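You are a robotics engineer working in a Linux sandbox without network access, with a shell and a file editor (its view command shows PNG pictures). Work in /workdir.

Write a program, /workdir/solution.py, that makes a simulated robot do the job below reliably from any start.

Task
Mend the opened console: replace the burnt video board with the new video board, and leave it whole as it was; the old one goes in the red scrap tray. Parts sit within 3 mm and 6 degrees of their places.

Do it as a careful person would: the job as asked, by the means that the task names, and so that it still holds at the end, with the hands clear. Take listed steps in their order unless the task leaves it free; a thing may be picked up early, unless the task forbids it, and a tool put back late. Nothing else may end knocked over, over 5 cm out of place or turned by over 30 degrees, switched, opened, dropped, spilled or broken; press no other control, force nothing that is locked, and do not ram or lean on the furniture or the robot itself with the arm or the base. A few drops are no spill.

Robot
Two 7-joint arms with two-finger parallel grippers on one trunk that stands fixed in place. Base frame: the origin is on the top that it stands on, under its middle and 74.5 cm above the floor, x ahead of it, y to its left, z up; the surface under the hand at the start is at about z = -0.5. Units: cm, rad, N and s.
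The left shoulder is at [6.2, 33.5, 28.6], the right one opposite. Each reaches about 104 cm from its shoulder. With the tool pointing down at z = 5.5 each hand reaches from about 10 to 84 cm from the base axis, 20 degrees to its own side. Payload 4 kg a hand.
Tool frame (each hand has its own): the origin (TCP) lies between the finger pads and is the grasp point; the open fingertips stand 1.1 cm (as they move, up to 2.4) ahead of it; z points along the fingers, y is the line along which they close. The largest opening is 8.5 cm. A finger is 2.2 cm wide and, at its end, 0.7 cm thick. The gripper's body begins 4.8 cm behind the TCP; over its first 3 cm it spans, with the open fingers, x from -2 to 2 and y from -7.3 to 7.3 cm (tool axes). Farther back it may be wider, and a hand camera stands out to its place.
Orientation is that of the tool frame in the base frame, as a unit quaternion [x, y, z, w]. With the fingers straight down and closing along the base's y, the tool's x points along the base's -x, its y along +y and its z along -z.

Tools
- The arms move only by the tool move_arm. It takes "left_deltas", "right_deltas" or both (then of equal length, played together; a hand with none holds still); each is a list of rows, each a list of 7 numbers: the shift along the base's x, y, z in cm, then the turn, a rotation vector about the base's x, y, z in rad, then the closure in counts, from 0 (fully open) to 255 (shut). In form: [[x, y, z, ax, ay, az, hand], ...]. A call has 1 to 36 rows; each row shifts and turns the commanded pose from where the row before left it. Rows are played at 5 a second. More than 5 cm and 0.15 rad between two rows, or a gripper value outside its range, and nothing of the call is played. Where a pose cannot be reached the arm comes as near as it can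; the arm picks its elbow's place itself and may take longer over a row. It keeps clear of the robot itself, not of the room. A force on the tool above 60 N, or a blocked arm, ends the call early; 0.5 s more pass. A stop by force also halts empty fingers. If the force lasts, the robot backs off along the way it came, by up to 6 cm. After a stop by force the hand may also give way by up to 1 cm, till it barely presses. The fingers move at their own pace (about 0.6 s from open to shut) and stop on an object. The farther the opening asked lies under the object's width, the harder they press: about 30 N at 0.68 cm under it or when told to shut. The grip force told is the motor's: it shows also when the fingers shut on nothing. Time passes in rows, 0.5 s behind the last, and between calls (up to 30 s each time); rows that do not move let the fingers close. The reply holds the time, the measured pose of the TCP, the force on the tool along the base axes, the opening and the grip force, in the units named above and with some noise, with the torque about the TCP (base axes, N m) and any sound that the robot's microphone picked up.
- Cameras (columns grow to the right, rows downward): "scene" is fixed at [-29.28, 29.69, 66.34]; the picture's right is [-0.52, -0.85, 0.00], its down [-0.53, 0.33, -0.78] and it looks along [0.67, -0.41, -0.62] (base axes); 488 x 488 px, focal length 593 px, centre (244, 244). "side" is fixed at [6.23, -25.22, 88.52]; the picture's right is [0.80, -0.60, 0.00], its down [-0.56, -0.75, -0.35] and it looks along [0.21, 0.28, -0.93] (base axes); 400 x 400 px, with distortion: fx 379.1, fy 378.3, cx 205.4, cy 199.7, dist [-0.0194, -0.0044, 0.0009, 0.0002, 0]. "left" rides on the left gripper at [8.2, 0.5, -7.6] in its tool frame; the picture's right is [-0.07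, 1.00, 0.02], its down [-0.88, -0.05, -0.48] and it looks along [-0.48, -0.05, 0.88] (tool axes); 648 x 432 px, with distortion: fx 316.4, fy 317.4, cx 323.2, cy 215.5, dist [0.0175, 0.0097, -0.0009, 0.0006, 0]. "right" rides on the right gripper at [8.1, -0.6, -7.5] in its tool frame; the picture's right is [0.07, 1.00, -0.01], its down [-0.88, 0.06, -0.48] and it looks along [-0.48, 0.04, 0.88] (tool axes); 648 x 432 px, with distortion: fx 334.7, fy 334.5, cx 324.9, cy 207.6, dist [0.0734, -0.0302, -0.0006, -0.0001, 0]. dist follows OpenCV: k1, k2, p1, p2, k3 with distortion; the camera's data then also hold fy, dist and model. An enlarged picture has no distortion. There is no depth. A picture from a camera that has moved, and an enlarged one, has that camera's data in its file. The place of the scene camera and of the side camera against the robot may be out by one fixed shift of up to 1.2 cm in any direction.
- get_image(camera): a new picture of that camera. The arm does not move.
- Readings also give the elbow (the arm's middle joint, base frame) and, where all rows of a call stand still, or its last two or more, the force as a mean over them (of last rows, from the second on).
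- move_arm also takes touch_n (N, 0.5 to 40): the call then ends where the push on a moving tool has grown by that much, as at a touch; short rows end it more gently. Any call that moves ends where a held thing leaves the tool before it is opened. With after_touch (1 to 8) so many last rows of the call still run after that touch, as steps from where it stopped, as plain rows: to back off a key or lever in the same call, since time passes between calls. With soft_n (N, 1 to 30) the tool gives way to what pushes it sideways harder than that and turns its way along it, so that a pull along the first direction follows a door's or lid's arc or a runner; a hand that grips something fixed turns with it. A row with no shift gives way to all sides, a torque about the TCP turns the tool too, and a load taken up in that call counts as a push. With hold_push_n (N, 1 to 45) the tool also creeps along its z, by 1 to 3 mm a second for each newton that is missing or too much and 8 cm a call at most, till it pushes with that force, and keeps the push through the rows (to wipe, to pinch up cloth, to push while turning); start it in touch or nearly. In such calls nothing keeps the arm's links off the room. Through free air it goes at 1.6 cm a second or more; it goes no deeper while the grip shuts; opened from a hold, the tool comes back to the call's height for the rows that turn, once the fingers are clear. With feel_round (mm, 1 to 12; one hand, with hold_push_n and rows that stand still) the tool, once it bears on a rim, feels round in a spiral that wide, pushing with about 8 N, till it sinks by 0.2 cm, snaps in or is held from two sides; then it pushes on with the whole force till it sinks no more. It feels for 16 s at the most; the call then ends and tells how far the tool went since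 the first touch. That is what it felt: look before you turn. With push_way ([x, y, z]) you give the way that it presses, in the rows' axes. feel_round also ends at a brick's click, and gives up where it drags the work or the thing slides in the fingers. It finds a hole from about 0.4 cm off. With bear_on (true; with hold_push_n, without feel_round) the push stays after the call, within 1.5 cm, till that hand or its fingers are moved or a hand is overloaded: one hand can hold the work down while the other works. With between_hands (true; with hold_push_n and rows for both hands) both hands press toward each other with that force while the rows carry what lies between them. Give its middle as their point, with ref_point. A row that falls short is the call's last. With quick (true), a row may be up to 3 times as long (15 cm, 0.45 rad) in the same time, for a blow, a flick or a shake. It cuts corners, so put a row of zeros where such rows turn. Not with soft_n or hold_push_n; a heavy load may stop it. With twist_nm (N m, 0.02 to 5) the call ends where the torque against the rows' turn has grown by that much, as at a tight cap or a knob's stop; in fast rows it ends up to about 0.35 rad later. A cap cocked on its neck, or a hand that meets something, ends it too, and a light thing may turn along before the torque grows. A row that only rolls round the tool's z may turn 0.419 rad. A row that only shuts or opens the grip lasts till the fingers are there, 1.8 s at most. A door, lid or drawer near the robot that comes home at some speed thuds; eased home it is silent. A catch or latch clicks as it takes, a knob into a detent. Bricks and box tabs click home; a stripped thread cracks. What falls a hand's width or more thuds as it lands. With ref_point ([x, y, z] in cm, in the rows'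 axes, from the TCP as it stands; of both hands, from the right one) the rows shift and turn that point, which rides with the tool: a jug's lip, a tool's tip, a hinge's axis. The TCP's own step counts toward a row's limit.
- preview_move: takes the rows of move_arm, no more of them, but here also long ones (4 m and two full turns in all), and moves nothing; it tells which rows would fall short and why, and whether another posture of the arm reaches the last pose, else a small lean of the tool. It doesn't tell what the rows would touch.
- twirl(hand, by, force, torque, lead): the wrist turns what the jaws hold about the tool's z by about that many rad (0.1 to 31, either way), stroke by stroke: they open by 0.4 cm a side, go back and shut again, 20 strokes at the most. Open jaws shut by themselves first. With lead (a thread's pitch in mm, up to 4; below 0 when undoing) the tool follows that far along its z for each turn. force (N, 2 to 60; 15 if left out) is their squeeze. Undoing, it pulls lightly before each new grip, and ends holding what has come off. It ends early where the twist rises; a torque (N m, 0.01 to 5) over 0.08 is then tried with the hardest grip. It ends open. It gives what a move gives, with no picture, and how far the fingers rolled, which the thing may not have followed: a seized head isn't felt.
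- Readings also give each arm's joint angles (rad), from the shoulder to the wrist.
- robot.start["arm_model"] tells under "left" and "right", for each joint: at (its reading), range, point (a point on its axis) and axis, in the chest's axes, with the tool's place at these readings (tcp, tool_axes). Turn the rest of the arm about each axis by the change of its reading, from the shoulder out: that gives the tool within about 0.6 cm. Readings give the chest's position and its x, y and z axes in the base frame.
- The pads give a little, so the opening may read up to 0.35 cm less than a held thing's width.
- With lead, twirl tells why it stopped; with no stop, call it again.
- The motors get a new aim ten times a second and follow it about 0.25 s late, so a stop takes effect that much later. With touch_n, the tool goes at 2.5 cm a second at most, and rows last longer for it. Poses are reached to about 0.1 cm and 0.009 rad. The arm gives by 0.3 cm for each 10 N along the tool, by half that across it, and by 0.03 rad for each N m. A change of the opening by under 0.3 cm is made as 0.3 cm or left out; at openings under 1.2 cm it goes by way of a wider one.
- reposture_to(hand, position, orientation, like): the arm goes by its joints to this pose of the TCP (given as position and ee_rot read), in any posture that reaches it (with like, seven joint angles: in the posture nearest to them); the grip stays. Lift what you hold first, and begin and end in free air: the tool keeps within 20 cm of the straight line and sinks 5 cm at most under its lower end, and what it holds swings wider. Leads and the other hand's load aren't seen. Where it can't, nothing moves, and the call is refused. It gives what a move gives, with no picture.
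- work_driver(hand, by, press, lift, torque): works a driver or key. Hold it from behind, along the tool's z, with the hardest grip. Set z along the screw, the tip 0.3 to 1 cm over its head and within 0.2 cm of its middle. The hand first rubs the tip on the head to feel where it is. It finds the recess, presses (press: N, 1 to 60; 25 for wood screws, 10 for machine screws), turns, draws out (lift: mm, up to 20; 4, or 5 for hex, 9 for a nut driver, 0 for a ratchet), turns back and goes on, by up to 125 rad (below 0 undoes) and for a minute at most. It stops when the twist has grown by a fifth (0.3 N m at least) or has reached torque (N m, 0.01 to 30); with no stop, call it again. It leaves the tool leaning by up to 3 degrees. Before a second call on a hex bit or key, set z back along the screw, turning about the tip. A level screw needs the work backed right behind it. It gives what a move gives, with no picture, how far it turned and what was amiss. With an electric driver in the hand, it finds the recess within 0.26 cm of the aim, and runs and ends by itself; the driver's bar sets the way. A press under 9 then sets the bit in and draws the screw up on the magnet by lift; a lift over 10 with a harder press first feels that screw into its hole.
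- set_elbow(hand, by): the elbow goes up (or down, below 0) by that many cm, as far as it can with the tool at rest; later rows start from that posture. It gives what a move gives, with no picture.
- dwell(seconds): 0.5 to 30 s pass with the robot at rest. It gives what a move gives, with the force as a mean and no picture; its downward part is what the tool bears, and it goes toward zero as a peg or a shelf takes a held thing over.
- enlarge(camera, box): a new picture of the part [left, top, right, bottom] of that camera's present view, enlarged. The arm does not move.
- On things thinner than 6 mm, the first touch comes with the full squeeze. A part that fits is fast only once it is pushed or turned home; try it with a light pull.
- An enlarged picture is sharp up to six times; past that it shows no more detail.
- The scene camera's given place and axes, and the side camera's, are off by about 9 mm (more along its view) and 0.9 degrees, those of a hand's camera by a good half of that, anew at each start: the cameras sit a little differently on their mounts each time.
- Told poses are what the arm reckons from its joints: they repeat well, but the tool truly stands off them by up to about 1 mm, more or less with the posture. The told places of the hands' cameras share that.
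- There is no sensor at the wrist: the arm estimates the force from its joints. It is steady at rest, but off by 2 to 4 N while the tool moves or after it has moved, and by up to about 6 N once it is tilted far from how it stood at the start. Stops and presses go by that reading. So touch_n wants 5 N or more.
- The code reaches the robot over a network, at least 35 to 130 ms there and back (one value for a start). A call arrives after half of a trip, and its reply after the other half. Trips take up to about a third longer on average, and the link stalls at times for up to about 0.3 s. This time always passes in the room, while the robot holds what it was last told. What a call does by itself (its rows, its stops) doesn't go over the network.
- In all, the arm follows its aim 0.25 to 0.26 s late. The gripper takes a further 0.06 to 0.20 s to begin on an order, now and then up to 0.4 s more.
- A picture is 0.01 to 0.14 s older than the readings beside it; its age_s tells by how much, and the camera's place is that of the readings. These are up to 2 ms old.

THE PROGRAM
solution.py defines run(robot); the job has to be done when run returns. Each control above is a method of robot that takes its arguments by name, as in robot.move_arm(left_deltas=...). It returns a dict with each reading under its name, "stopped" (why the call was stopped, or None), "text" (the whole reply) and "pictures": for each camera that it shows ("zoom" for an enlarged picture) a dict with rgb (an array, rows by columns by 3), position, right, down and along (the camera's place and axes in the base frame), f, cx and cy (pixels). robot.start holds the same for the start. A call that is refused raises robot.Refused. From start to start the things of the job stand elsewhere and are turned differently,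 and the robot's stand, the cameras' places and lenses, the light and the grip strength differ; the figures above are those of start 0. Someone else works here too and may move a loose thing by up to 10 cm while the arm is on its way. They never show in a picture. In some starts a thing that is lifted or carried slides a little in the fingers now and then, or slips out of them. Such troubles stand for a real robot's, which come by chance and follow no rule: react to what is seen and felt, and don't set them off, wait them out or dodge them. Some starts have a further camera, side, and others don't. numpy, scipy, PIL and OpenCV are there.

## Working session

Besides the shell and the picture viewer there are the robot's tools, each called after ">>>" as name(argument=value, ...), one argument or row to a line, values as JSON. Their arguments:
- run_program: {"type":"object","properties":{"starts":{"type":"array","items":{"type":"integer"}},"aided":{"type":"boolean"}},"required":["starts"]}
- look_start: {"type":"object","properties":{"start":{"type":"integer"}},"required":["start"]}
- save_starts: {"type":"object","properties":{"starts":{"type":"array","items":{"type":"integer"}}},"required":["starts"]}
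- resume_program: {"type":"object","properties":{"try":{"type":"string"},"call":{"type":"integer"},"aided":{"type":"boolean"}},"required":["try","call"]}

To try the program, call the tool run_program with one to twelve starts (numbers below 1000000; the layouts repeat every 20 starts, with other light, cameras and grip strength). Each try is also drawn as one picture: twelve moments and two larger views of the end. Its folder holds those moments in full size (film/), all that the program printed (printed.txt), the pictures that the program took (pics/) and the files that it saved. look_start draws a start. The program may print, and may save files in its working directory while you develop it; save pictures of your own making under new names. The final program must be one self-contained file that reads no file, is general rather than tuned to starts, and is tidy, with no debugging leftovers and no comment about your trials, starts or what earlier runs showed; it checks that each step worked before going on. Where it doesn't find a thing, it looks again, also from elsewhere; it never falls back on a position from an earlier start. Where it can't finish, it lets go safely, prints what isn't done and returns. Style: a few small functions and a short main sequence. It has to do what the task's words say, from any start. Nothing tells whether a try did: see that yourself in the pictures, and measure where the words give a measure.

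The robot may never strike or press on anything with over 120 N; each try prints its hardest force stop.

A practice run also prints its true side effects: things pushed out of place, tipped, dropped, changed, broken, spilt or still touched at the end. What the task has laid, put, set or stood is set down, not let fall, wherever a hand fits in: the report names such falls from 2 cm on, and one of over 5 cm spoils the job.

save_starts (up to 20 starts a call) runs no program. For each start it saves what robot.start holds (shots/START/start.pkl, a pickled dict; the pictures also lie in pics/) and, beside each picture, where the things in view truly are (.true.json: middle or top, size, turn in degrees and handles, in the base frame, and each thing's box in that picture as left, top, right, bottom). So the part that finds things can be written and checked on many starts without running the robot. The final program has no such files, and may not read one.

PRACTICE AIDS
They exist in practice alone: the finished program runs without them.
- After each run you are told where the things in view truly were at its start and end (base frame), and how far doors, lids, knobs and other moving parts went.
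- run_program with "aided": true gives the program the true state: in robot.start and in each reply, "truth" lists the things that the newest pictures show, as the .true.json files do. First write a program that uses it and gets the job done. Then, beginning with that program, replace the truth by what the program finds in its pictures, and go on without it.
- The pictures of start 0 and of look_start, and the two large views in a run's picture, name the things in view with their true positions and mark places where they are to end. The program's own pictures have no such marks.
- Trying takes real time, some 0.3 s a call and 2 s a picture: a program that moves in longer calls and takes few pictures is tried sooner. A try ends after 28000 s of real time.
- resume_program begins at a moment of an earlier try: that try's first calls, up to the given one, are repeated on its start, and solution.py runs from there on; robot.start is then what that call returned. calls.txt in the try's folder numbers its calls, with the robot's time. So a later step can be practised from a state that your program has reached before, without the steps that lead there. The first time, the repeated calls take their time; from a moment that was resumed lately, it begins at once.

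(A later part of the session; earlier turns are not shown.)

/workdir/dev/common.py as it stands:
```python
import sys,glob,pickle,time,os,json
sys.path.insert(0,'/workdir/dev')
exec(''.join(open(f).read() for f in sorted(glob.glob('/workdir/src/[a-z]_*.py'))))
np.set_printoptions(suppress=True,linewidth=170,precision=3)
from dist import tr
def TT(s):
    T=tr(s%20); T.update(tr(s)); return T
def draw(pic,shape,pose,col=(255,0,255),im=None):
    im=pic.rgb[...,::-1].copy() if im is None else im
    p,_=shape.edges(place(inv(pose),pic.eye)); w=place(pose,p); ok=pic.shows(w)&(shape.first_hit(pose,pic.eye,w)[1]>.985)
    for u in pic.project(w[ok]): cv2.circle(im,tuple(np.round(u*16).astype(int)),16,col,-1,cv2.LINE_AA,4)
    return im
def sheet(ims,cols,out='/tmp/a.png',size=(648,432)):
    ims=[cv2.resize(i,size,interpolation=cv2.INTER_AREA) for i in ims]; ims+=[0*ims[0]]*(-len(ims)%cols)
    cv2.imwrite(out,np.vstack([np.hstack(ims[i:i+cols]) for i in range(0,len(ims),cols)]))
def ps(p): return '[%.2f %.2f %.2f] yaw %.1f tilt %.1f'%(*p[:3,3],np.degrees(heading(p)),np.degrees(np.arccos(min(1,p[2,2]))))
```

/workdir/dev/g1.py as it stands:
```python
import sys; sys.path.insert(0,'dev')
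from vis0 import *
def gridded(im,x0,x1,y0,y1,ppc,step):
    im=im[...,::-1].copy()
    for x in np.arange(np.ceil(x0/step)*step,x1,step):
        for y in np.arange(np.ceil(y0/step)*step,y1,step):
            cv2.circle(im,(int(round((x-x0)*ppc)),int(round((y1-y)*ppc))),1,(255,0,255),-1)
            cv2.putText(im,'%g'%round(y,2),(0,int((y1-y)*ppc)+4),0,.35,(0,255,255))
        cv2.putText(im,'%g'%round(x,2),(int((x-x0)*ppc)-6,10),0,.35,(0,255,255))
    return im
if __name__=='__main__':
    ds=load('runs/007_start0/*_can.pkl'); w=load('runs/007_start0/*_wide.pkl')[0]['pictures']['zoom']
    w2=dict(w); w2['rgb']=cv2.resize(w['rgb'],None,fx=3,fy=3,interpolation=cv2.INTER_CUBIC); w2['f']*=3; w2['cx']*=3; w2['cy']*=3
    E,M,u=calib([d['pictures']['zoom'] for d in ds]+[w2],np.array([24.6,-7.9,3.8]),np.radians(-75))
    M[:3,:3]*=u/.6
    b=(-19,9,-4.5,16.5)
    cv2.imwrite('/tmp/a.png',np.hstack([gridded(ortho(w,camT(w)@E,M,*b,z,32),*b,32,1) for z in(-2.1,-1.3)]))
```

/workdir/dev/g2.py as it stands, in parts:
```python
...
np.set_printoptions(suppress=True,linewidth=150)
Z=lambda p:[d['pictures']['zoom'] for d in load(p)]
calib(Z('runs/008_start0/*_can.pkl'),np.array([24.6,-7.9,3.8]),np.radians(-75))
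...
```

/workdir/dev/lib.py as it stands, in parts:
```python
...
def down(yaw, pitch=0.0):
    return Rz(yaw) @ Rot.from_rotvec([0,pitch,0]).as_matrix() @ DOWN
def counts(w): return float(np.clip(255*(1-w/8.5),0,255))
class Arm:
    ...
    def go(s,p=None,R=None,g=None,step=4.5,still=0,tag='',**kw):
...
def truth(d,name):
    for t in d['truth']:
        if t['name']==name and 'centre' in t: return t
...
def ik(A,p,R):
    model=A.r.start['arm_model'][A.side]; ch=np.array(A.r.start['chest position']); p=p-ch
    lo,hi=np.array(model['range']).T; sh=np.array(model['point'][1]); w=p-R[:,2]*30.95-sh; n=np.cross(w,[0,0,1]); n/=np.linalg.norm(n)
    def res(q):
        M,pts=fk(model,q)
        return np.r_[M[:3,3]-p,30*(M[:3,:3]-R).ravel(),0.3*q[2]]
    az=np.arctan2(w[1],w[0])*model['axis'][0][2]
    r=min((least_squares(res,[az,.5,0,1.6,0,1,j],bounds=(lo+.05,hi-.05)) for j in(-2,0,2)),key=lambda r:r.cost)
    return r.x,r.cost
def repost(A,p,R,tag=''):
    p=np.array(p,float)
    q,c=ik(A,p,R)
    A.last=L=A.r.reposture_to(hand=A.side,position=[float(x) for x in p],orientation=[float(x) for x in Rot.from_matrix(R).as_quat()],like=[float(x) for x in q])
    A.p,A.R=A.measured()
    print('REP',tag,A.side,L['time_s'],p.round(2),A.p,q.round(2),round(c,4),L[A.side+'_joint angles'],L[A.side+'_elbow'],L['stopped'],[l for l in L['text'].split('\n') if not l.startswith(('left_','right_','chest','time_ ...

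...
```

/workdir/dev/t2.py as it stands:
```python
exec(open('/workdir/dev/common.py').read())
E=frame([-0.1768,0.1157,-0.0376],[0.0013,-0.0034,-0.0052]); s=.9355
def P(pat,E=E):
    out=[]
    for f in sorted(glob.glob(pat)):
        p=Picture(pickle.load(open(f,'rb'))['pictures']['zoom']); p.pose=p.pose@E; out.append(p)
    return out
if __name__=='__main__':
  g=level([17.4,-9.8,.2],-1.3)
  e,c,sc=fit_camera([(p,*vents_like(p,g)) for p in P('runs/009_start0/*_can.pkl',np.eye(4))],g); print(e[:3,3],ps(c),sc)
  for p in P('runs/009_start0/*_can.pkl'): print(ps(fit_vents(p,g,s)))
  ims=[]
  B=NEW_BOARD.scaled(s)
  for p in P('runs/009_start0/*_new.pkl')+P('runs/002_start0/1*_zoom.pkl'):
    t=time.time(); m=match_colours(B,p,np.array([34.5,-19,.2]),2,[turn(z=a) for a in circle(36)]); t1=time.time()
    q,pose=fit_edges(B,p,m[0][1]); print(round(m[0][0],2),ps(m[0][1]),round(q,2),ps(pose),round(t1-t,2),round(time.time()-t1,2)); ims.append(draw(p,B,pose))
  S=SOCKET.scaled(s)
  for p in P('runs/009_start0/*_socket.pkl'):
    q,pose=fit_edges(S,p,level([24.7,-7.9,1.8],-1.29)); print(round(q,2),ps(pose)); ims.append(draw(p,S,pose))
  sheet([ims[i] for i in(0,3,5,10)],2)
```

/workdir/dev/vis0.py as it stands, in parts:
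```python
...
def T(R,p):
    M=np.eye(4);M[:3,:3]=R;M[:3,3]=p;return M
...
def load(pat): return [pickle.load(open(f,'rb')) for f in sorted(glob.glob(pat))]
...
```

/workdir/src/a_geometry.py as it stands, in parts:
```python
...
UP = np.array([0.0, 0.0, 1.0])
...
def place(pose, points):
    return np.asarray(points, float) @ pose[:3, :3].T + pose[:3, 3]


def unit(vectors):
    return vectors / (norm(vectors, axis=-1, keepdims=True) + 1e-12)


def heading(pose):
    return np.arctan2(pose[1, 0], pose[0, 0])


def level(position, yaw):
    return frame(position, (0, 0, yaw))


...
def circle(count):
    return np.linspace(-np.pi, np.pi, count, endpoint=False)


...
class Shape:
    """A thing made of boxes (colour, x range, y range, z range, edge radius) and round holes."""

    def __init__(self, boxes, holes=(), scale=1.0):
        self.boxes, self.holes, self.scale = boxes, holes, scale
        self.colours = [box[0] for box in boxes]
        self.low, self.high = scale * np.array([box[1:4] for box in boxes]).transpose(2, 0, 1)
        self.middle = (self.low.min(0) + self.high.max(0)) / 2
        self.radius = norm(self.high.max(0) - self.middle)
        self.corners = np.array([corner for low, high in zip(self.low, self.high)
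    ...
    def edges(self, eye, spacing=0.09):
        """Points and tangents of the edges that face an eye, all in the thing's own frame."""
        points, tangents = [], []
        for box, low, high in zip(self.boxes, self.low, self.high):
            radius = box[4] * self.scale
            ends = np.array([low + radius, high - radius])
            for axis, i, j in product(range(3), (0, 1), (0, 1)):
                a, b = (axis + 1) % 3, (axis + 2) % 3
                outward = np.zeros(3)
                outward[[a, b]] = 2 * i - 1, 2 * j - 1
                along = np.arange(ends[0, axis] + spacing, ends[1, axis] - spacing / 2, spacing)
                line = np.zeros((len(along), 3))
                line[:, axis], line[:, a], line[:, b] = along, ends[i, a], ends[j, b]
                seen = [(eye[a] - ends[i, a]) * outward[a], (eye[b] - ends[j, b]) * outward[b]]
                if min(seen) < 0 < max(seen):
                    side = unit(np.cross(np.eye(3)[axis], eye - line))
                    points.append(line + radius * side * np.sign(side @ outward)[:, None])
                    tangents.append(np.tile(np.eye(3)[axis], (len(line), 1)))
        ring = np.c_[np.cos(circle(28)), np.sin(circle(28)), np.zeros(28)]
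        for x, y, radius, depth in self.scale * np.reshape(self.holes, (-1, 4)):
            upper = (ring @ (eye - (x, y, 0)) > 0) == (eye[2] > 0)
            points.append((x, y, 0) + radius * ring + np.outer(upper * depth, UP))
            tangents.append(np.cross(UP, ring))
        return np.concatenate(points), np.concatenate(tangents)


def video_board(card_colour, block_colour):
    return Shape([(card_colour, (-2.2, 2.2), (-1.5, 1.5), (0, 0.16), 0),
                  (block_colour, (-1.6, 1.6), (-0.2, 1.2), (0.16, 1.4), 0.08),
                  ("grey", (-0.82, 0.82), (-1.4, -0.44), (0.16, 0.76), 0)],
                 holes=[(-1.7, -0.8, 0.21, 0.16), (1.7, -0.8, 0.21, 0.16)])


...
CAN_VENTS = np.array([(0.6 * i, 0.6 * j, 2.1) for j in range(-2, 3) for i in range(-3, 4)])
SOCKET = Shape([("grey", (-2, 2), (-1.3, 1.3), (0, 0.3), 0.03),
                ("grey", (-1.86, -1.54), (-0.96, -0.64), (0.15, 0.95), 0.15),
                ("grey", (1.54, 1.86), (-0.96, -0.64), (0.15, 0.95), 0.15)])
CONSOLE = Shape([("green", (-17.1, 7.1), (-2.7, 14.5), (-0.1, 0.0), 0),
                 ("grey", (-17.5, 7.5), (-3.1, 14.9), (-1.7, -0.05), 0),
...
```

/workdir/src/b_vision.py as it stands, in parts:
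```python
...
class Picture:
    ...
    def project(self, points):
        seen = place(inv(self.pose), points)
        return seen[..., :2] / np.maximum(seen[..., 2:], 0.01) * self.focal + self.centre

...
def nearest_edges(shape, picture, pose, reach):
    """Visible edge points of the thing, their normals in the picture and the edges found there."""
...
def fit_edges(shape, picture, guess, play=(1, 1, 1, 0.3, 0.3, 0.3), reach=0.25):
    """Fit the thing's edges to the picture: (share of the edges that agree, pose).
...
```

View /tmp/a.png

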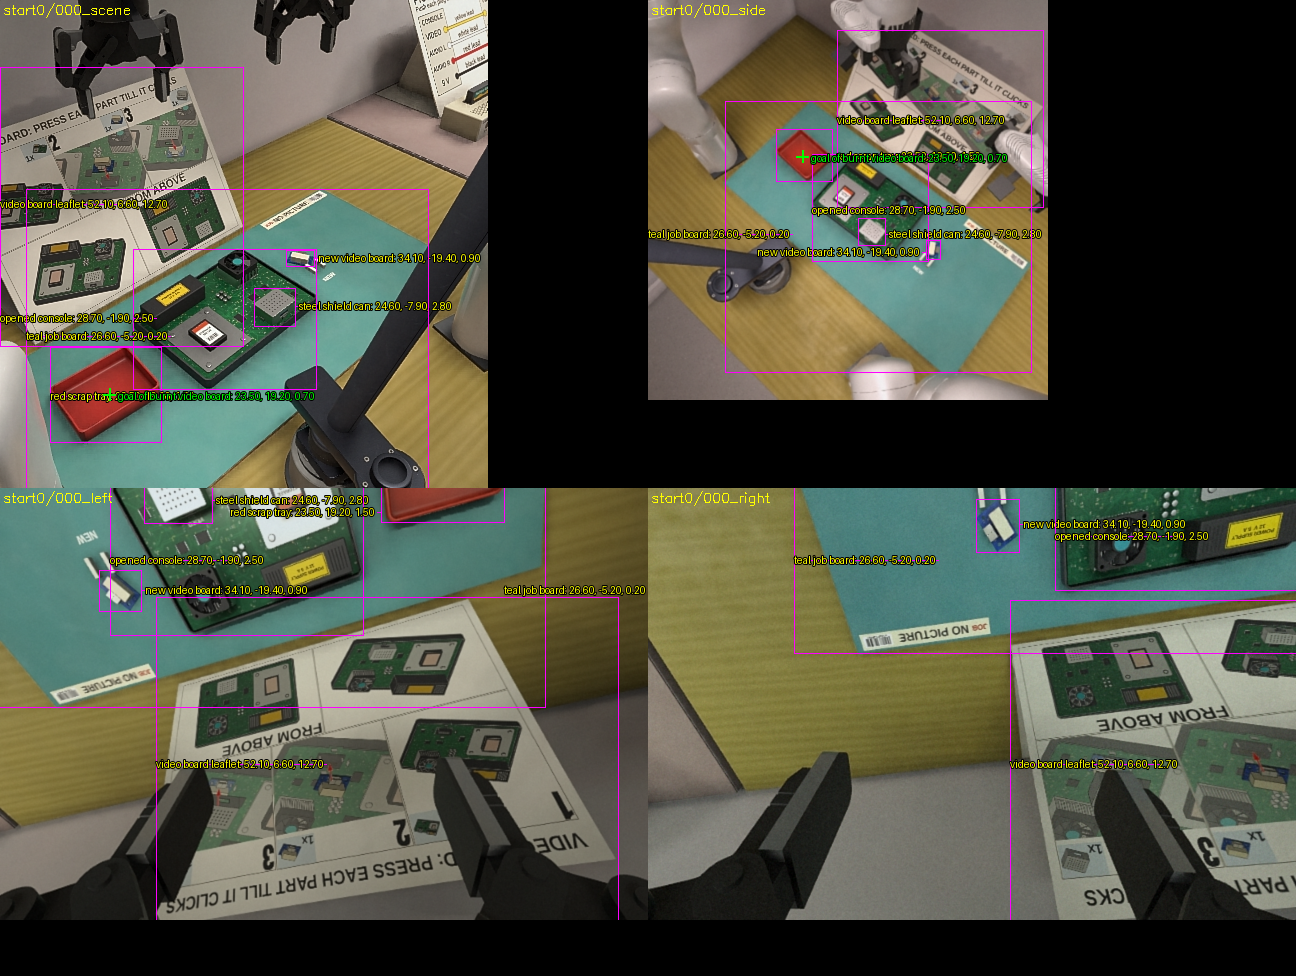

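View /tmp/b.png

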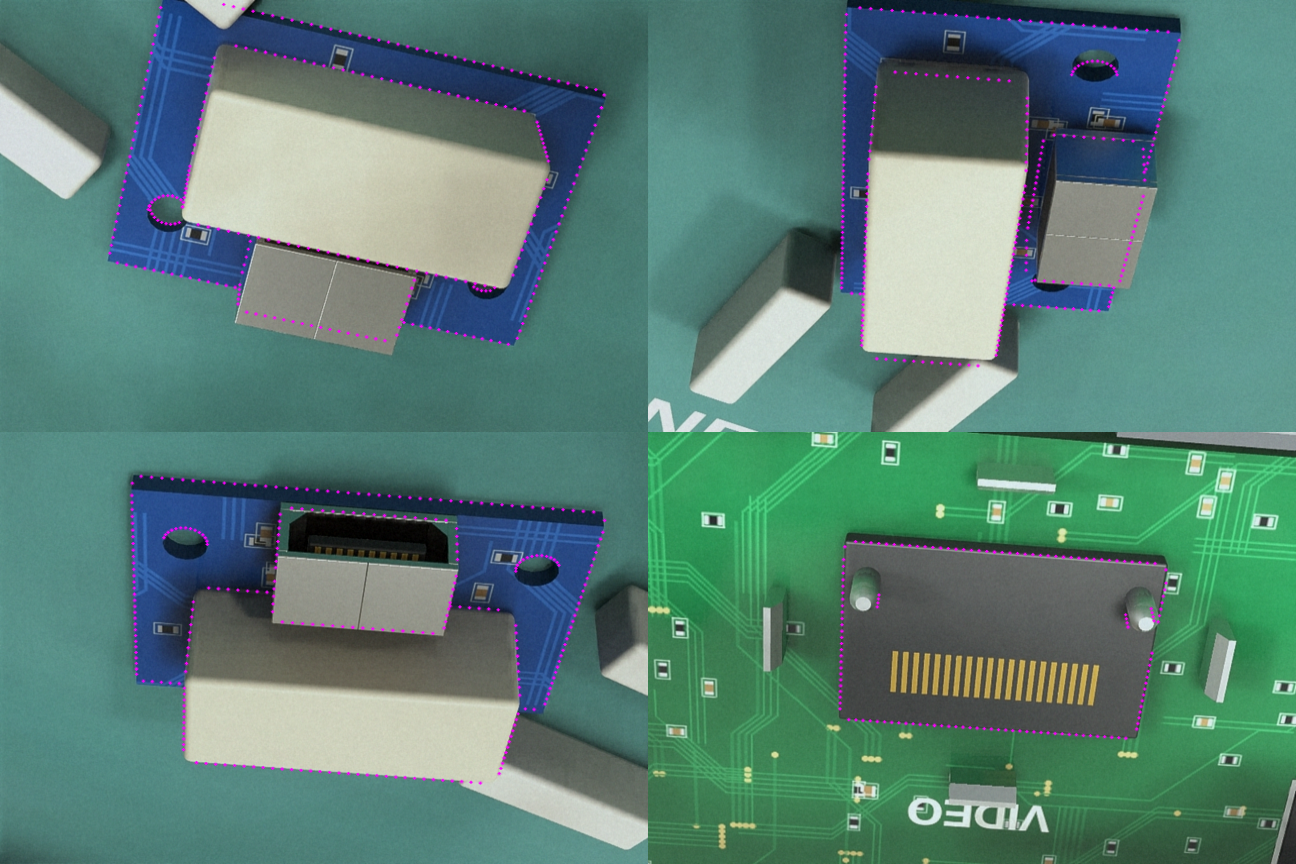

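```bash
cd /workdir && python - <<'E'
import re
s=open('src/a_geometry.py').read()
old=s[s.index("                seen = [(eye[a]"):s.index("        return np.concatenate(points), np.concatenate(tangents)")]
new='''                seen = [(eye[a] - ends[i, a]) * outward[a], (eye[b] - ends[j, b]) * outward[b]]
                if max(seen) > 0:
                    side = unit(np.cross(np.eye(3)[axis], eye - line))
                    side = unit(outward) if min(seen) > 0 else side * np.sign(side @ outward)[:, None]
                    points.append(line + radius * side)
                    tangents.append(np.tile(np.eye(3)[axis], (len(line), 1)))
        ring = np.c_[np.cos(circle(28)), np.sin(circle(28)), np.zeros(28)]
        for *middle, radius in self.scale * np.reshape(self.circles, (-1, 4)):
            points.append(middle + radius * ring)
            tangents.append(np.cross(UP, ring))
'''
s=s.replace(old,new).replace('holes=[(-1.7, -0.8, 0.21, 0.16), (1.7, -0.8, 0.21, 0.16)]','circles=[(-1.7, -0.8, 0.16, 0.21), (1.7, -0.8, 0.16, 0.21)]').replace('and round holes.','and level circles.').replace('holes','circles')
open('src/a_geometry.py','w').write(s)
E
cat > dev/t3.py <<'E'
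__name__='x'
exec(open('/workdir/dev/t2.py').read())
pics=P('runs/009_start0/*_new.pkl')+P('runs/002_start0/1*_zoom.pkl')[:3]
def mk(v):
    return Shape([('blue', (-v[0], v[0]), (-v[1], v[1]), (0, v[2]), 0),
                  ('cream', (-v[3], v[3]), (v[4], v[5]), (0.06, v[6]), 0.08),
                  ("grey", (-v[7], v[7]), (v[8], v[9]), (0.16, v[10]), 0)],
                 circles=[(-v[11], v[12], v[2], v[13]), (v[11], v[12], v[2], v[13])],scale=s)
v=np.array([2.2,1.5,.16,1.6,-.2,1.2,1.37,.82,-1.53,-.55,.8,1.7,-.8,.21])
poses=[level([34.05,-19.38,.27],np.radians(40.5)) for p in pics]
for it in range(8):
    B=mk(v); obs=[]
    for k,p in enumerate(pics):
        q,poses[k]=fit_edges(B,p,level(poses[k][:3,3],heading(poses[k])),play=(1,1,1,.001,.001,.3),reach=.1)
        pose=poses[k]; eye=place(inv(pose),p.eye)
        pts,n,t,c=nearest_edges(B,p,pose,.06)
        # derivative of points wrt params by nearest association
        D=[]
        for j in range(len(v)):
            w=v.copy(); w[j]+=1e-5; p2=mk(w).edges(eye)[0]; d,i=cKDTree(p2).query(pts); dd=(p2[i]-pts)*(d<1e-4)[:,None]
            D.append(((p.project(place(pose,pts+dd))-p.project(place(pose,pts)))*n).sum(1)/1e-5)
        g=((p.project(place(pose,pts))-t)*n).sum(1)
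        obs.append((np.array(D).T[c],g[c]))
    D=np.vstack([o[0] for o in obs]);g=np.concatenate([o[1] for o in obs]); W=D.T/(1+(g/.02)**2)
    v-=np.linalg.solve(W@D+np.diag([1e4]+[1]*13),W@g); print(v,np.median(abs(g)))
ims=[]
for p,pose in zip(pics,poses):
    q,f=fit_edges(B,p,pose); print(round(q,2),ps(pose),ps(f)); ims.append(draw(p,B,f))
sheet([ims[i] for i in(0,3,5,1)],2)
E
python dev/t3.py
```

```text
[ 2.2    1.502  0.163  1.601 -0.21   1.201  1.353  0.819 -1.514 -0.542  0.819  1.698 -0.8    0.209] 0.004790574941741059
[ 2.2    1.502  0.164  1.601 -0.213  1.203  1.344  0.818 -1.505 -0.538  0.833  1.697 -0.8    0.208] 0.00402776602748342
[ 2.2    1.502  0.163  1.602 -0.215  1.204  1.339  0.818 -1.499 -0.536  0.843  1.697 -0.8    0.208] 0.004008313315632917
[ 2.2    1.502  0.164  1.602 -0.216  1.204  1.336  0.818 -1.497 -0.535  0.846  1.696 -0.8    0.208] 0.0037320707722177573
[ 2.2    1.502  0.164  1.602 -0.216  1.205  1.335  0.818 -1.497 -0.535  0.846  1.696 -0.799  0.208] 0.003716169871086769
[ 2.2    1.502  0.165  1.602 -0.216  1.205  1.334  0.818 -1.496 -0.534  0.847  1.696 -0.799  0.208] 0.0037945259395311542
[ 2.2    1.502  0.165  1.602 -0.216  1.206  1.334  0.818 -1.496 -0.534  0.847  1.696 -0.799  0.208] 0.003785451902761849
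[ 2.2    1.502  0.165  1.602 -0.216  1.206  1.334  0.818 -1.496 -0.534  0.847  1.696 -0.799  0.208] 0.0037936196573530837
0.94 [34.05 -19.35 0.29] yaw 40.5 tilt 0.0 [34.05 -19.35 0.28] yaw 40.6 tilt 0.3
1.0 [34.05 -19.36 0.27] yaw 40.5 tilt 0.0 [34.05 -19.36 0.28] yaw 40.5 tilt 0.5
0.88 [34.07 -19.36 0.28] yaw 40.5 tilt 0.0 [34.07 -19.36 0.28] yaw 40.6 tilt 0.5
0.97 [34.10 -19.37 0.29] yaw 40.5 tilt 0.0 [34.10 -19.38 0.28] yaw 40.6 tilt 0.3
0.96 [34.09 -19.40 0.31] yaw 40.4 tilt 0.0 [34.09 -19.40 0.31] yaw 40.4 tilt 0.2
0.99 [34.04 -19.43 0.28] yaw 40.4 tilt 0.0 [34.03 -19.41 0.28] yaw 40.5 tilt 0.6
0.95 [34.02 -19.38 0.30] yaw 40.4 tilt 0.0 [34.03 -19.37 0.29] yaw 40.5 tilt 0.2
0.9 [34.04 -19.37 0.27] yaw 40.5 tilt 0.0 [34.03 -19.37 0.28] yaw 40.4 tilt 0.5
0.9 [34.06 -19.32 0.31] yaw 40.4 tilt 0.0 [34.06 -19.33 0.30] yaw 40.4 tilt 0.2
```

View /tmp/a.png

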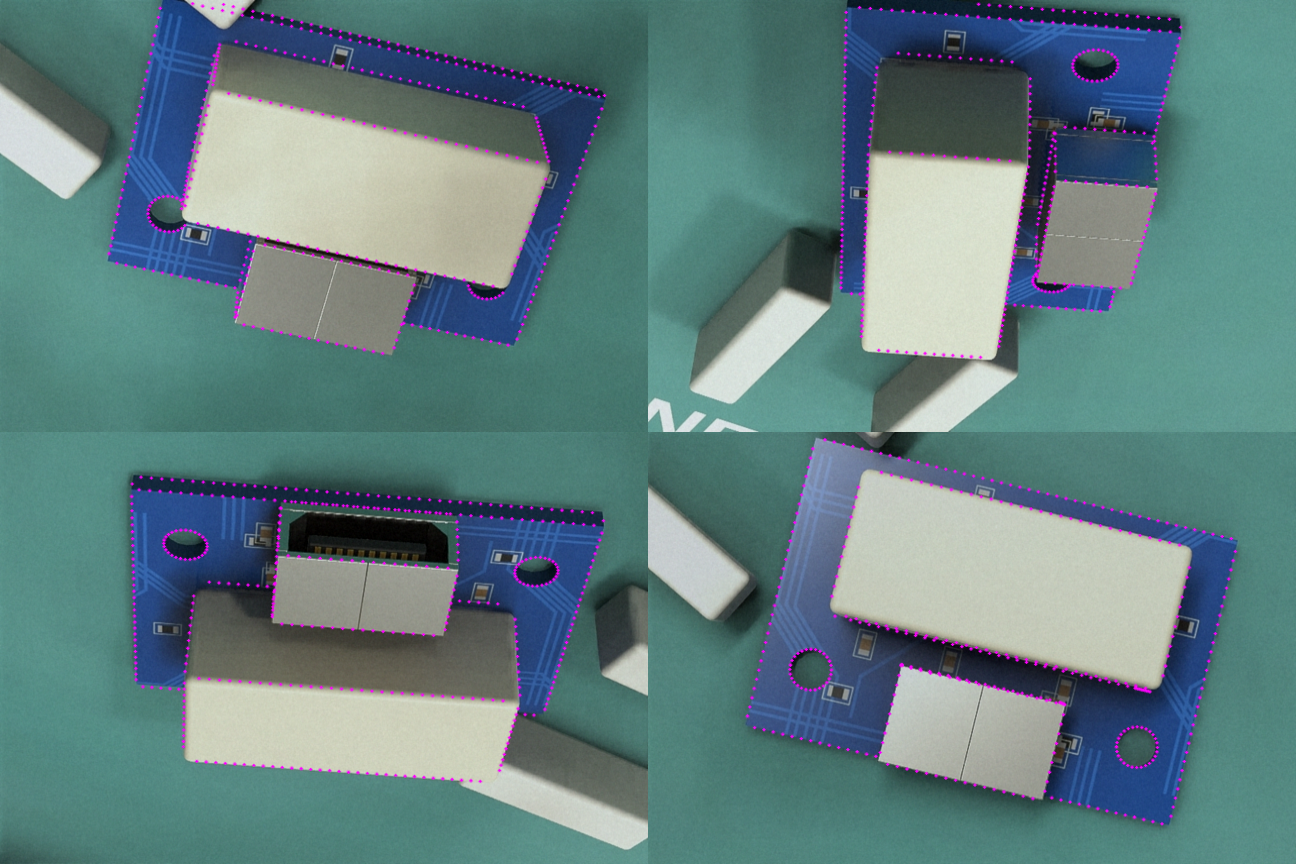

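```bash
cd /workdir && python - <<'E'
s=open('src/a_geometry.py').read()
s=s.replace('(-1.6, 1.6), (-0.2, 1.2), (0.16, 1.4), 0.08)','(-1.6, 1.6), (-0.21, 1.2), (0.15, 1.34), 0.08)').replace('(-1.4, -0.44), (0.16, 0.76)','(-1.5, -0.54), (0.16, 0.85)')
old=s[s.index('SOCKET = '):s.index('CONSOLE = ')]
s=s.replace(old,'''SOCKET = Shape([("grey", (-2, 2), (-1.3, 1.3), (0, 0.3), 0.03),
                ("grey", (-1.33, 1.33), (0.2, 0.8), (0.29, 0.31), 0)],
               circles=[(-1.7, -0.8, 0.95, 0.085), (1.7, -0.8, 0.95, 0.085)])
''')
open('src/a_geometry.py','w').write(s)
E
cat > dev/t3.py <<'E'
__name__='x'
exec(open('/workdir/dev/t2.py').read())
pics=P('runs/009_start0/*_socket.pkl')
def mk(v):
    return Shape([('grey', (-v[0], v[0]), (-v[1], v[1]), (0, v[2]), 0.03),
                  ('grey', (-v[3], v[3]), (v[4], v[5]), (0.2, v[2]+.01), 0.0)],
                 circles=[(-v[6], v[7], v[8], v[9]), (v[6], v[7], v[8], v[9])],scale=s)
v=np.array([2,1.3,.3,1.33,.2,.8,1.7,-.8,.95,.085])
poses=[level([24.65,-7.85,1.8],np.radians(-75)) for p in pics]
for it in range(8):
    B=mk(v); obs=[]
    for k,p in enumerate(pics):
        q,poses[k]=fit_edges(B,p,level(poses[k][:3,3],heading(poses[k])),play=(1,1,1,.001,.001,.3),reach=.1 if it else .25)
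        pose=poses[k]; eye=place(inv(pose),p.eye)
        pts,n,t,c=nearest_edges(B,p,pose,.06)
        D=[]
        for j in range(len(v)):
            w=v.copy(); w[j]+=1e-5; p2=mk(w).edges(eye)[0]; d,i=cKDTree(p2).query(pts); dd=(p2[i]-pts)*(d<1e-4)[:,None]
            D.append(((p.project(place(pose,pts+dd))-p.project(place(pose,pts)))*n).sum(1)/1e-5)
        g=((p.project(place(pose,pts))-t)*n).sum(1)
        obs.append((np.array(D).T[c],g[c]))
    D=np.vstack([o[0] for o in obs]);g=np.concatenate([o[1] for o in obs]); W=D.T/(1+(g/.02)**2)
    v-=np.linalg.solve(W@D+np.diag([1e4]+[1]*(len(v)-1)),W@g); print(v,np.median(abs(g)))
ims=[]
for p,pose in zip(pics,poses):
    q,f=fit_edges(B,p,pose); print(round(q,2),ps(pose),ps(f)); ims.append(draw(p,B,pose))
sheet(ims,2)
E
python dev/t3.py
```

```text
[ 2.     1.298  0.289  1.339  0.201  0.81   1.701 -0.794  0.983  0.094] 0.0062397535825021
[ 2.     1.298  0.284  1.34   0.204  0.814  1.701 -0.793  0.987  0.095] 0.002672124950839536
[ 2.     1.298  0.282  1.34   0.205  0.815  1.702 -0.793  0.986  0.095] 0.0025070571910521303
[ 2.     1.298  0.28   1.34   0.206  0.816  1.702 -0.793  0.985  0.095] 0.002739853996979749
[ 2.     1.299  0.279  1.34   0.207  0.816  1.702 -0.792  0.984  0.095] 0.002956375032081321
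[ 2.     1.299  0.278  1.34   0.207  0.817  1.702 -0.792  0.983  0.095] 0.0029891248237166393
[ 2.     1.299  0.277  1.34   0.207  0.817  1.702 -0.792  0.982  0.095] 0.00302301738810232
[ 2.     1.299  0.277  1.34   0.207  0.817  1.702 -0.792  0.981  0.095] 0.0030045316176308514
0.91 [24.61 -7.75 1.81] yaw -75.3 tilt 0.0 [24.61 -7.75 1.81] yaw -75.3 tilt 0.1
1.0 [24.61 -7.82 1.80] yaw -75.2 tilt 0.0 [24.61 -7.81 1.78] yaw -75.2 tilt 0.7
0.98 [24.64 -7.77 1.87] yaw -75.2 tilt 0.0 [24.64 -7.75 1.88] yaw -75.2 tilt 0.4
0.9 [24.61 -7.76 1.84] yaw -75.3 tilt 0.0 [24.61 -7.76 1.84] yaw -75.2 tilt 0.2
```

View /tmp/a.png

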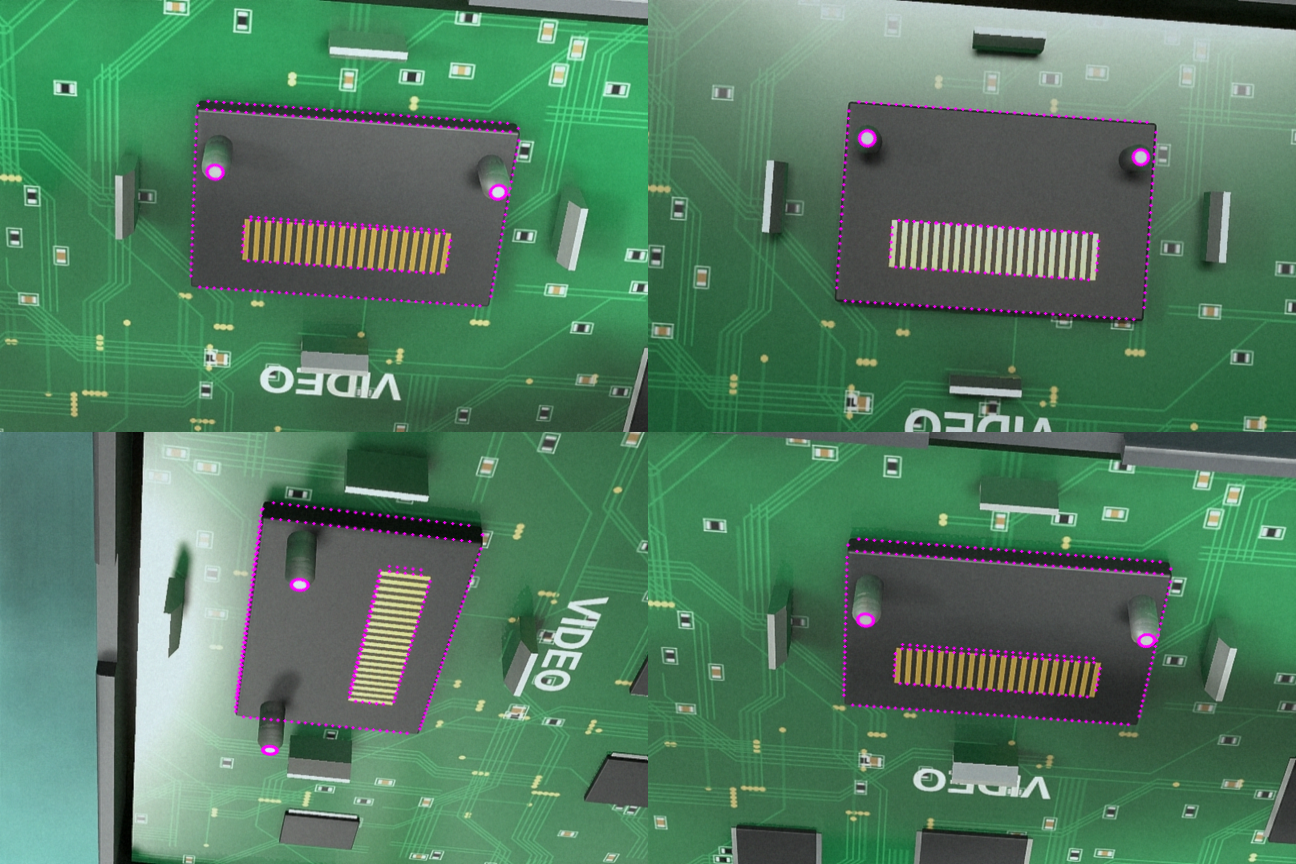

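```bash
cd /workdir && python - <<'E'
s=open('src/a_geometry.py').read()
old=s[s.index('SOCKET = '):s.index('CONSOLE = ')]
s=s.replace(old,'''SOCKET = Shape([("grey", (-2, 2), (-1.3, 1.3), (0, 0.28), 0.03),
                ("grey", (-1.34, 1.34), (0.21, 0.82), (0.28, 0.285), 0)],
               circles=[(-1.7, -0.8, 0.98, 0.095), (1.7, -0.8, 0.98, 0.095)])
''')
open('src/a_geometry.py','w').write(s)
import pickle,numpy as np
for k in (0,11,18):
    d=pickle.load(open(f'shots/{k}/start.pkl','rb'))
    print(d['arm_model']['left'], d['chest position'])
print(d.keys()); print({k:v for k,v in d['pictures']['left'].items() if k!='rgb'})
d=pickle.load(open('runs/009_start0/13_new.pkl','rb')); print({k:v for k,v in d['pictures']['zoom'].items() if k!='rgb'}, d['pictures']['zoom']['rgb'].shape,d['text'])
E
tail -5 runs/009_start0/calls.txt; cat dev/g2.py | head -60
```

```text
{'at': [0.42761, 0.24278, -0.35116, 1.47271, 0.08378, 1.44077, 2.3623], 'range': [[-3.05433, 3.05433], [-2.19911, 2.19911], [-3.05433, 3.05433], [0.03491, 2.53073], [-3.05433, 3.05433], [-2.04204, 2.04204], [-3.05433, 3.05433]], 'point': [[6.0, 33.0, -12.83], [6.22, 33.49, 0.0], [11.09, 31.97, 20.42], [15.25, 29.42, 40.9], [29.5, 14.43, 38.25], [36.95, 7.03, 36.88], [36.95, 7.02, 20.14]], 'axis': [[0.0, 0.0, -1.0], [0.4147, 0.9099, 0.0], [0.2187, -0.0997, 0.9707], [0.6932, 0.716, -0.0827], [0.7049, -0.6974, -0.1295], [0.7034, 0.7108, 0.0004], [0.0004, 0.0001, -1.0]], 'slides': [False, False, False, False, False, False, False], 'tcp': [36.95, 7.02, 5.93], 'tool_axes': [[-1.0, 0.0009, -0.0004], [0.0009, 1.0, 0.0001], [0.0004, 0.0001, -1.0]]} [-0.01, 0.01, 28.59]
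{'at': [-0.53599, 0.58905, -1.25978, 1.46014, 0.55938, 1.49121, 2.42723], 'range': [[-3.05433, 3.05433], [-2.19911, 2.19911], [-3.05433, 3.05433], [0.03491, 2.53073], [-3.05433, 3.05433], [-2.04204, 2.04204], [-3.05433, 3.05433]], 'point': [[6.0, 33.0, -12.83], [5.73, 33.46, 0.0], [15.45, 39.98, 17.5], [25.16, 45.52, 35.33], [40.53, 31.49, 34.06], [48.5, 24.56, 33.24], [48.52, 24.52, 16.49]], 'axis': [[0.0, 0.0, -1.0], [-0.5107, 0.8597, 0.0], [0.4776, 0.2837, 0.8315], [0.5243, 0.6674, -0.5289], [0.7534, -0.653, -0.0772], [0.655, 0.7557, 0.0002], [0.0019, -0.0014, -1.0]], 'slides': [False, False, False, False, False, False, False], 'tcp': [48.55, 24.5, 2.29], 'tool_axes': [[-1.0, -0.0002, -0.0019], [-0.0002, 1.0, -0.0014], [0.0019, -0.0014, -1.0]]} [-0.01, -0.01, 28.57]
{'at': [0.57317, 0.29548, 1.05592, 1.68215, -0.26808, 1.32139, -2.61136], 'range': [[-3.05433, 3.05433], [-2.19911, 2.19911], [-3.05433, 3.05433], [0.03491, 2.53073], [-3.05433, 3.05433], [-2.04204, 2.04204], [-3.05433, 3.05433]], 'point': [[6.0, 33.0, -12.83], [6.29, 33.45, 0.0], [11.78, 30.66, 20.13], [17.21, 26.79, 40.09], [34.89, 36.46, 34.75], [43.75, 41.64, 32.11], [43.75, 41.56, 15.36]], 'axis': [[0.0, 0.0, -1.0], [0.5423, 0.8402, 0.0], [0.2447, -0.1579, 0.9567], [-0.4325, 0.8653, 0.2535], [0.8352, 0.4904, -0.2489], [-0.507, 0.8619, -0.0032], [-0.0002, -0.0038, -1.0]], 'slides': [False, False, False, False, False, False, False], 'tcp': [43.75, 41.51, 1.16], 'tool_axes': [[-1.0, -0.0015, 0.0002], [-0.0015, 1.0, -0.0038], [-0.0002, -0.0038, -1.0]]} [-0.02, 0.01, 28.6]
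dict_keys(['stopped', 'text', 'time_s', 'left_position', 'left_ee_rot', 'left_force', 'left_wrist_torque', 'left_width', 'left_grasp_force', 'left_joint angles', 'left_elbow', 'right_position', 'right_ee_rot', 'right_force', 'right_wrist_torque', 'right_width', 'right_grasp_force', 'right_joint angles', 'right_elbow', 'chest position', 'chest axes', 'pictures', 'arm_model'])
{'position': array([35.65, 41.71, 37.29]), 'right': array([-0.0873,  0.9957, -0.0325]), 'down': array([0.8822, 0.0925, 0.4616]), 'along': array([ 0.4626,  0.0116, -0.8865]), 'f': 305.8, 'cx': 331.0, 'cy': 214.8, 'fy': 305.1, 'dist': array([ 0.065 , -0.0234,  0.0008,  0.0021,  0.    ]), 'model': 'radial', 'age_s': 0.045}
{'position': array([ 28.54, -15.49,  13.15]), 'right': array([0.5848, 0.8112, 0.0059]), 'down': array([ 0.7092, -0.5148,  0.4817]), 'along': array([ 0.3937, -0.2775, -0.8763]), 'f': 1532.3, 'cx': 323.3, 'cy': 218.4, 'age_s': 0.032} (436, 648, 3) 4.58 times; it has an f, cx and cy of its own
112 136.4 s move_arm
113 136.4 s enlarge
114 138.1 s reposture_to
115 139.3 s move_arm
116 139.3 s enlarge
import sys; sys.path.insert(0,'dev')
from g1 import *
np.set_printoptions(suppress=True,linewidth=150)
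Z=lambda p:[d['pictures']['zoom'] for d in load(p)]
calib(Z('runs/008_start0/*_can.pkl'),np.array([24.6,-7.9,3.8]),np.radians(-75))
calib(Z('runs/007_start0/*_can.pkl'),np.array([24.6,-7.9,3.8]),np.radians(-75))
E0,M,u=calib(Z('runs/006_start0/*_can.pkl')+Z('runs/006_start0/*_canpre.pkl'),np.array([24.6,-7.9,3.8]),np.radians(-75))
E,_,u=calib(Z('runs/009_start0/*_can.pkl'),np.array([17.4,-9.8,2.2]),np.radians(-75))
M[:3,:3]*=.937
b=(-3.3,3.3,-2.6,2.6);S=Z('runs/009_start0/*_socket.pkl')
r1=np.hstack([gridded(ortho(w,camT(w)@E0,M,*b,z,90),*b,90,.5) for w,z in((S[1],-1.8),(S[0],-1.8),(S[0],-1.15))])
N=Z('runs/009_start0/*_new.pkl'); B=vT([34.08,-19.37,.22,0,0,np.radians(41)]);B[:3,:3]*=.937
r2=np.hstack([gridded(ortho(w,camT(w)@E0,B,*b,z,90),*b,90,.5) for w,z in((N[1],.16),(N[5],.16),(N[5],1.4))])
cv2.imwrite('/tmp/a.png',np.vstack([r1,r2]))
```

```bash
cd /workdir && cat > dev/e6.py <<'E'

def run(robot):
    A=Arm(robot,'left');B=Arm(robot,'right')
    def rp(H,p,R,tag):
        try: repost(H,p,R,tag)
        except robot.Refused as e: print('REFUSED',tag,e)
    rp(A,[32,22,18],down(0),'park')
    B.go(g=counts(3),still=3)
    rp(B,[30,-24,12],down(-.5),'high')
    for z in (6,4.5,3.2): rp(B,[30,-24,z],down(-.5),'low%s'%z)
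    rp(B,[30,-24,3.2],down(-2.5),'turn low')
    rp(B,[30,-24,6],down(-.5),'up')
    rp(B,[24.6,-7.9,6.8],down(0),'over can')
    rp(B,[23,-19,5.9],down(0),'beside')
    rp(B,[26,0,5.9],down(0),'through the can top 0.3 deep')
E
cat dev/lib.py dev/e6.py > solution.py
```

```text
(no output)
```

>>> run_program(
  starts=[0],
  aided=true,
)

```text
start 0: the program crashed; ended at 27 s after 9 calls; force stops 0; side effects: the hand isn't clear of vp shield; picture: runs/010_start0/film.png
truly, at the start (base frame, cm): new video board middle [34.1, -19.4, 0.9], turned 41.0 degrees; steel shield can middle [24.6, -7.9, 2.8], turned -75.0 degrees; red scrap tray top [23.5, 19.2, 0.7], turned -81.0 degrees; video board leaflet middle [52.1, 6.6, 12.7], turned -77.0 degrees; opened console middle [28.7, -1.9, 2.5], turned -75.0 degrees; teal job board middle [26.6, -5.2, 0.2], turned -77.0 degrees; red scrap tray middle [23.5, 19.2, 1.5], turned 99.0 degrees
truly, at the end (base frame, cm): new video board middle [41.8, -20.9, 0.9], turned 30.0 degrees; steel shield can middle [24.6, -7.9, 2.8], turned -75.0 degrees; red scrap tray top [23.5, 19.2, 0.7], turned -81.0 degrees; teal job board middle [26.6, -5.2, 0.2], turned -77.0 degrees; opened console middle [28.7, -1.9, 2.5], turned -75.0 degrees; red scrap tray middle [23.5, 19.2, 1.5], turned 99.0 degrees; video board leaflet middle [52.1, 6.6, 12.7], turned -77.0 degrees
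REP park left 2.6 [32. 22. 18.] [32.02 22.05 18.03] [0.4  0.12 0.   2.2  0.   0.82 2.74] 0 [0.326, 0.124, -0.072, 2.196, 0.007, 0.82, 2.744] [11.0, 31.91, 70.31] None []
 right t 4.5 aim [ 40.68 -21.4   34.29] at [ 40.68 -21.4   34.29] rerr [0. 0. 0.] F [-0.2, 0.1, 0.0] T [-0.01, -0.04, 0.01] w 2.97 gf 0.1 j7 2.564 el [ 15. -39.  69.] stop  []
REP high right 8.0 [ 30. -24.  12.] [ 30.   -23.99  12.03] [ 0.36  0.22 -0.    2.37 -0.    0.55  2.28] 0 [0.353, 0.215, -0.002, 2.37, 0.0, 0.553, 2.286] [14.62, -30.39, 69.67] None []
REP low6 right 9.5 [ 30. -24.   6.] [ 30.05 -24.     5.95] [ 0.36  0.41 -0.    2.45 -0.    0.28  2.28] 0 [0.346, 0.414, -0.01, 2.447, 0.014, 0.279, 2.276] [22.1, -27.8, 67.09] None []
REP low4.5 right 10.5 [ 30.  -24.    4.5] [ 30.03 -23.99   4.5 ] [ 0.36  0.47 -0.    2.46 -0.    0.21  2.28] 0 [0.346, 0.466, -0.01, 2.461, 0.019, 0.213, 2.271] [23.98, -27.1, 66.2] None []
REP low3.2 right 11.4 [ 30.  -24.    3.2] [ 29.95 -23.97   3.38] [ 0.36  0.52 -0.    2.47 -0.    0.16  2.28] 0 [0.34, 0.508, -0.014, 2.471, 0.023, 0.161, 2.267] [25.48, -26.7, 65.3] None []
REP turn low right 17.8 [ 30.  -24.    3.2] [ 30.02 -24.01   3.16] [ 0.36  0.52 -0.    2.47 -0.    0.16  0.28] 0 [0.358, 0.517, 0.01, 2.47, -0.047, 0.155, 0.337] [25.6, -26.21, 65.19] None []
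REP up right 24.3 [ 30. -24.   6.] [ 30.03 -23.99   5.97] [ 0.36  0.41 -0.    2.45 -0.    0.28  2.28] 0 [0.351, 0.414, -0.005, 2.447, 0.009, 0.279, 2.276] [22.01, -27.7, 67.1] None []
REP over can right 26.5 [24.6 -7.9  6.8] [24.59 -7.87  6.78] [ 0.93  0.45 -0.    2.27 -0.    0.42  2.21] 0 [0.918, 0.452, -0.016, 2.265, 0.023, 0.422, 2.192] [17.61, -18.7, 66.41] None []
Traceback (most recent call last):
  File "solution.py", line 178, in run
    rp(B,[23,-19,5.9],down(0),'beside')
    ~~^^^^^^^^^^^^^^^^^^^^^^^^^^^^^^^^^
  File "solution.py", line 169, in rp
    try: repost(H,p,R,tag)
         ~~~~~~^^^^^^^^^^^
  File "solution.py", line 138, in repost
    q,c=ik(A,p,R)
        ~~^^^^^^^
  File "solution.py", line 159, in ik
    q=posture(A.side,p,R)[0]; return np.clip(q,-3,3),0
      ~~~~~~~~~~~~~~~~~~~^^^
TypeError: 'NoneType' object is not subscriptable
```

```bash
cd /workdir && cat > dev/e6.py <<'E'

def run(robot):
    A=Arm(robot,'left');B=Arm(robot,'right')
    def rp(H,p,R,tag):
        try: repost(H,p,R,tag); print(truth(robot.get_image(camera='scene'),'new video board')['centre'])
        except robot.Refused as e: print('REFUSED',tag,e)
    rp(A,[32,22,18],down(0),'park')
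    B.go(g=counts(3),still=3)
    rp(B,[30,-24,12],down(-.5),'high')
    rp(B,[30,-24,6],down(-.5),'up')
    rp(B,[33,-17,6.5],down(0),'beside')
    rp(B,[36,-1,6.5],down(0),'across the fan')
    rp(B,[33,-17,12],down(0),'beside')
    rp(B,[50,5,12],down(0),'leaflet')
E
cat dev/lib.py dev/e6.py > solution.py
```

```text
(no output)
```

>>> run_program(
  starts=[0],
  aided=true,
)

```text
start 0: the program ran to its end; ended at 19 s after 15 calls; force stops 0; side effects: vp case was pushed out of place; vp leaflet is still touched; picture: runs/011_start0/film.png
truly, at the start (base frame, cm): new video board middle [34.1, -19.4, 0.9], turned 41.0 degrees; steel shield can middle [24.6, -7.9, 2.8], turned -75.0 degrees; red scrap tray top [23.5, 19.2, 0.7], turned -81.0 degrees; video board leaflet middle [52.1, 6.6, 12.7], turned -77.0 degrees; opened console middle [28.7, -1.9, 2.5], turned -75.0 degrees; teal job board middle [26.6, -5.2, 0.2], turned -77.0 degrees; red scrap tray middle [23.5, 19.2, 1.5], turned 99.0 degrees
truly, at the end (base frame, cm): new video board middle [34.1, -19.4, 0.9], turned 41.0 degrees; steel shield can middle [25.7, -1.0, 2.8], turned -58.0 degrees; red scrap tray top [21.0, 22.8, 0.7], turned -64.0 degrees; video board leaflet middle [53.7, 8.4, 13.3], turned -77.0 degrees; red scrap tray middle [21.0, 22.8, 1.5], turned 116.0 degrees; opened console middle [27.8, 5.8, 2.5], turned -58.0 degrees; teal job board middle [26.6, -5.2, 0.2], turned -77.0 degrees
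REP park left 2.6 [32. 22. 18.] [31.96 22.02 18.01] [0.4  0.12 0.   2.2  0.   0.82 2.74] 0 [0.36, 0.122, -0.037, 2.197, 0.003, 0.82, 2.747] [11.0, 31.71, 70.41] None []
[34.1, -19.4, 0.9]
 right t 4.6 aim [ 40.68 -21.4   34.29] at [ 40.68 -21.41  34.29] rerr [0. 0. 0.] F [-0.2, 0.0, 0.0] T [-0.01, -0.04, 0.01] w 2.97 gf 0.1 j7 2.564 el [ 15. -39.  69.] stop  []
REP high right 8.0 [ 30. -24.  12.] [ 29.99 -23.97  11.98] [ 0.36  0.22 -0.    2.37 -0.    0.55  2.28] 0 [0.353, 0.218, -0.003, 2.368, 0.002, 0.557, 2.285] [14.72, -30.39, 69.67] None []
[34.1, -19.4, 0.9]
REP up right 9.6 [ 30. -24.   6.] [ 30.03 -24.02   6.  ] [ 0.36  0.41 -0.    2.45 -0.    0.28  2.28] 0 [0.344, 0.414, -0.01, 2.445, 0.016, 0.284, 2.276] [22.1, -27.8, 67.09] None []
[34.1, -19.4, 0.9]
REP beside right 11.3 [ 33.  -17.    6.5] [ 32.97 -16.96   6.48] [ 0.53  0.46 -0.    2.27 -0.    0.41  2.61] 0 [0.525, 0.464, -0.014, 2.262, 0.024, 0.419, 2.58] [22.6, -24.02, 66.2] None []
[34.1, -19.4, 0.9]
REP across the fan right 13.2 [36.  -1.   6.5] [36.1  -1.09  6.46] [ 0.82  0.63 -0.    1.86 -0.    0.65  2.32] 0 [0.796, 0.637, -0.028, 1.857, 0.038, 0.651, 2.295] [23.91, -15.52, 62.39] None []
[34.1, -19.4, 0.9]
REP beside right 14.8 [ 33. -17.  12.] [ 33.03 -17.01  12.04] [ 0.53  0.32 -0.    2.21 -0.    0.62  2.61] 0 [0.489, 0.318, -0.051, 2.206, 0.028, 0.616, 2.585] [17.8, -27.28, 68.61] None []
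[34.1, -19.4, 0.9]
REP leaflet right 18.5 [50.  5. 12.] [49.23  4.86 12.5 ] [ 0.71  0.81 -0.    1.25 -0.    1.08  2.43] 0 [0.703, 0.799, -0.028, 1.251, 0.024, 1.108, 2.4] [29.3, -13.9, 57.89] None []
[34.1, -19.4, 0.9]
```

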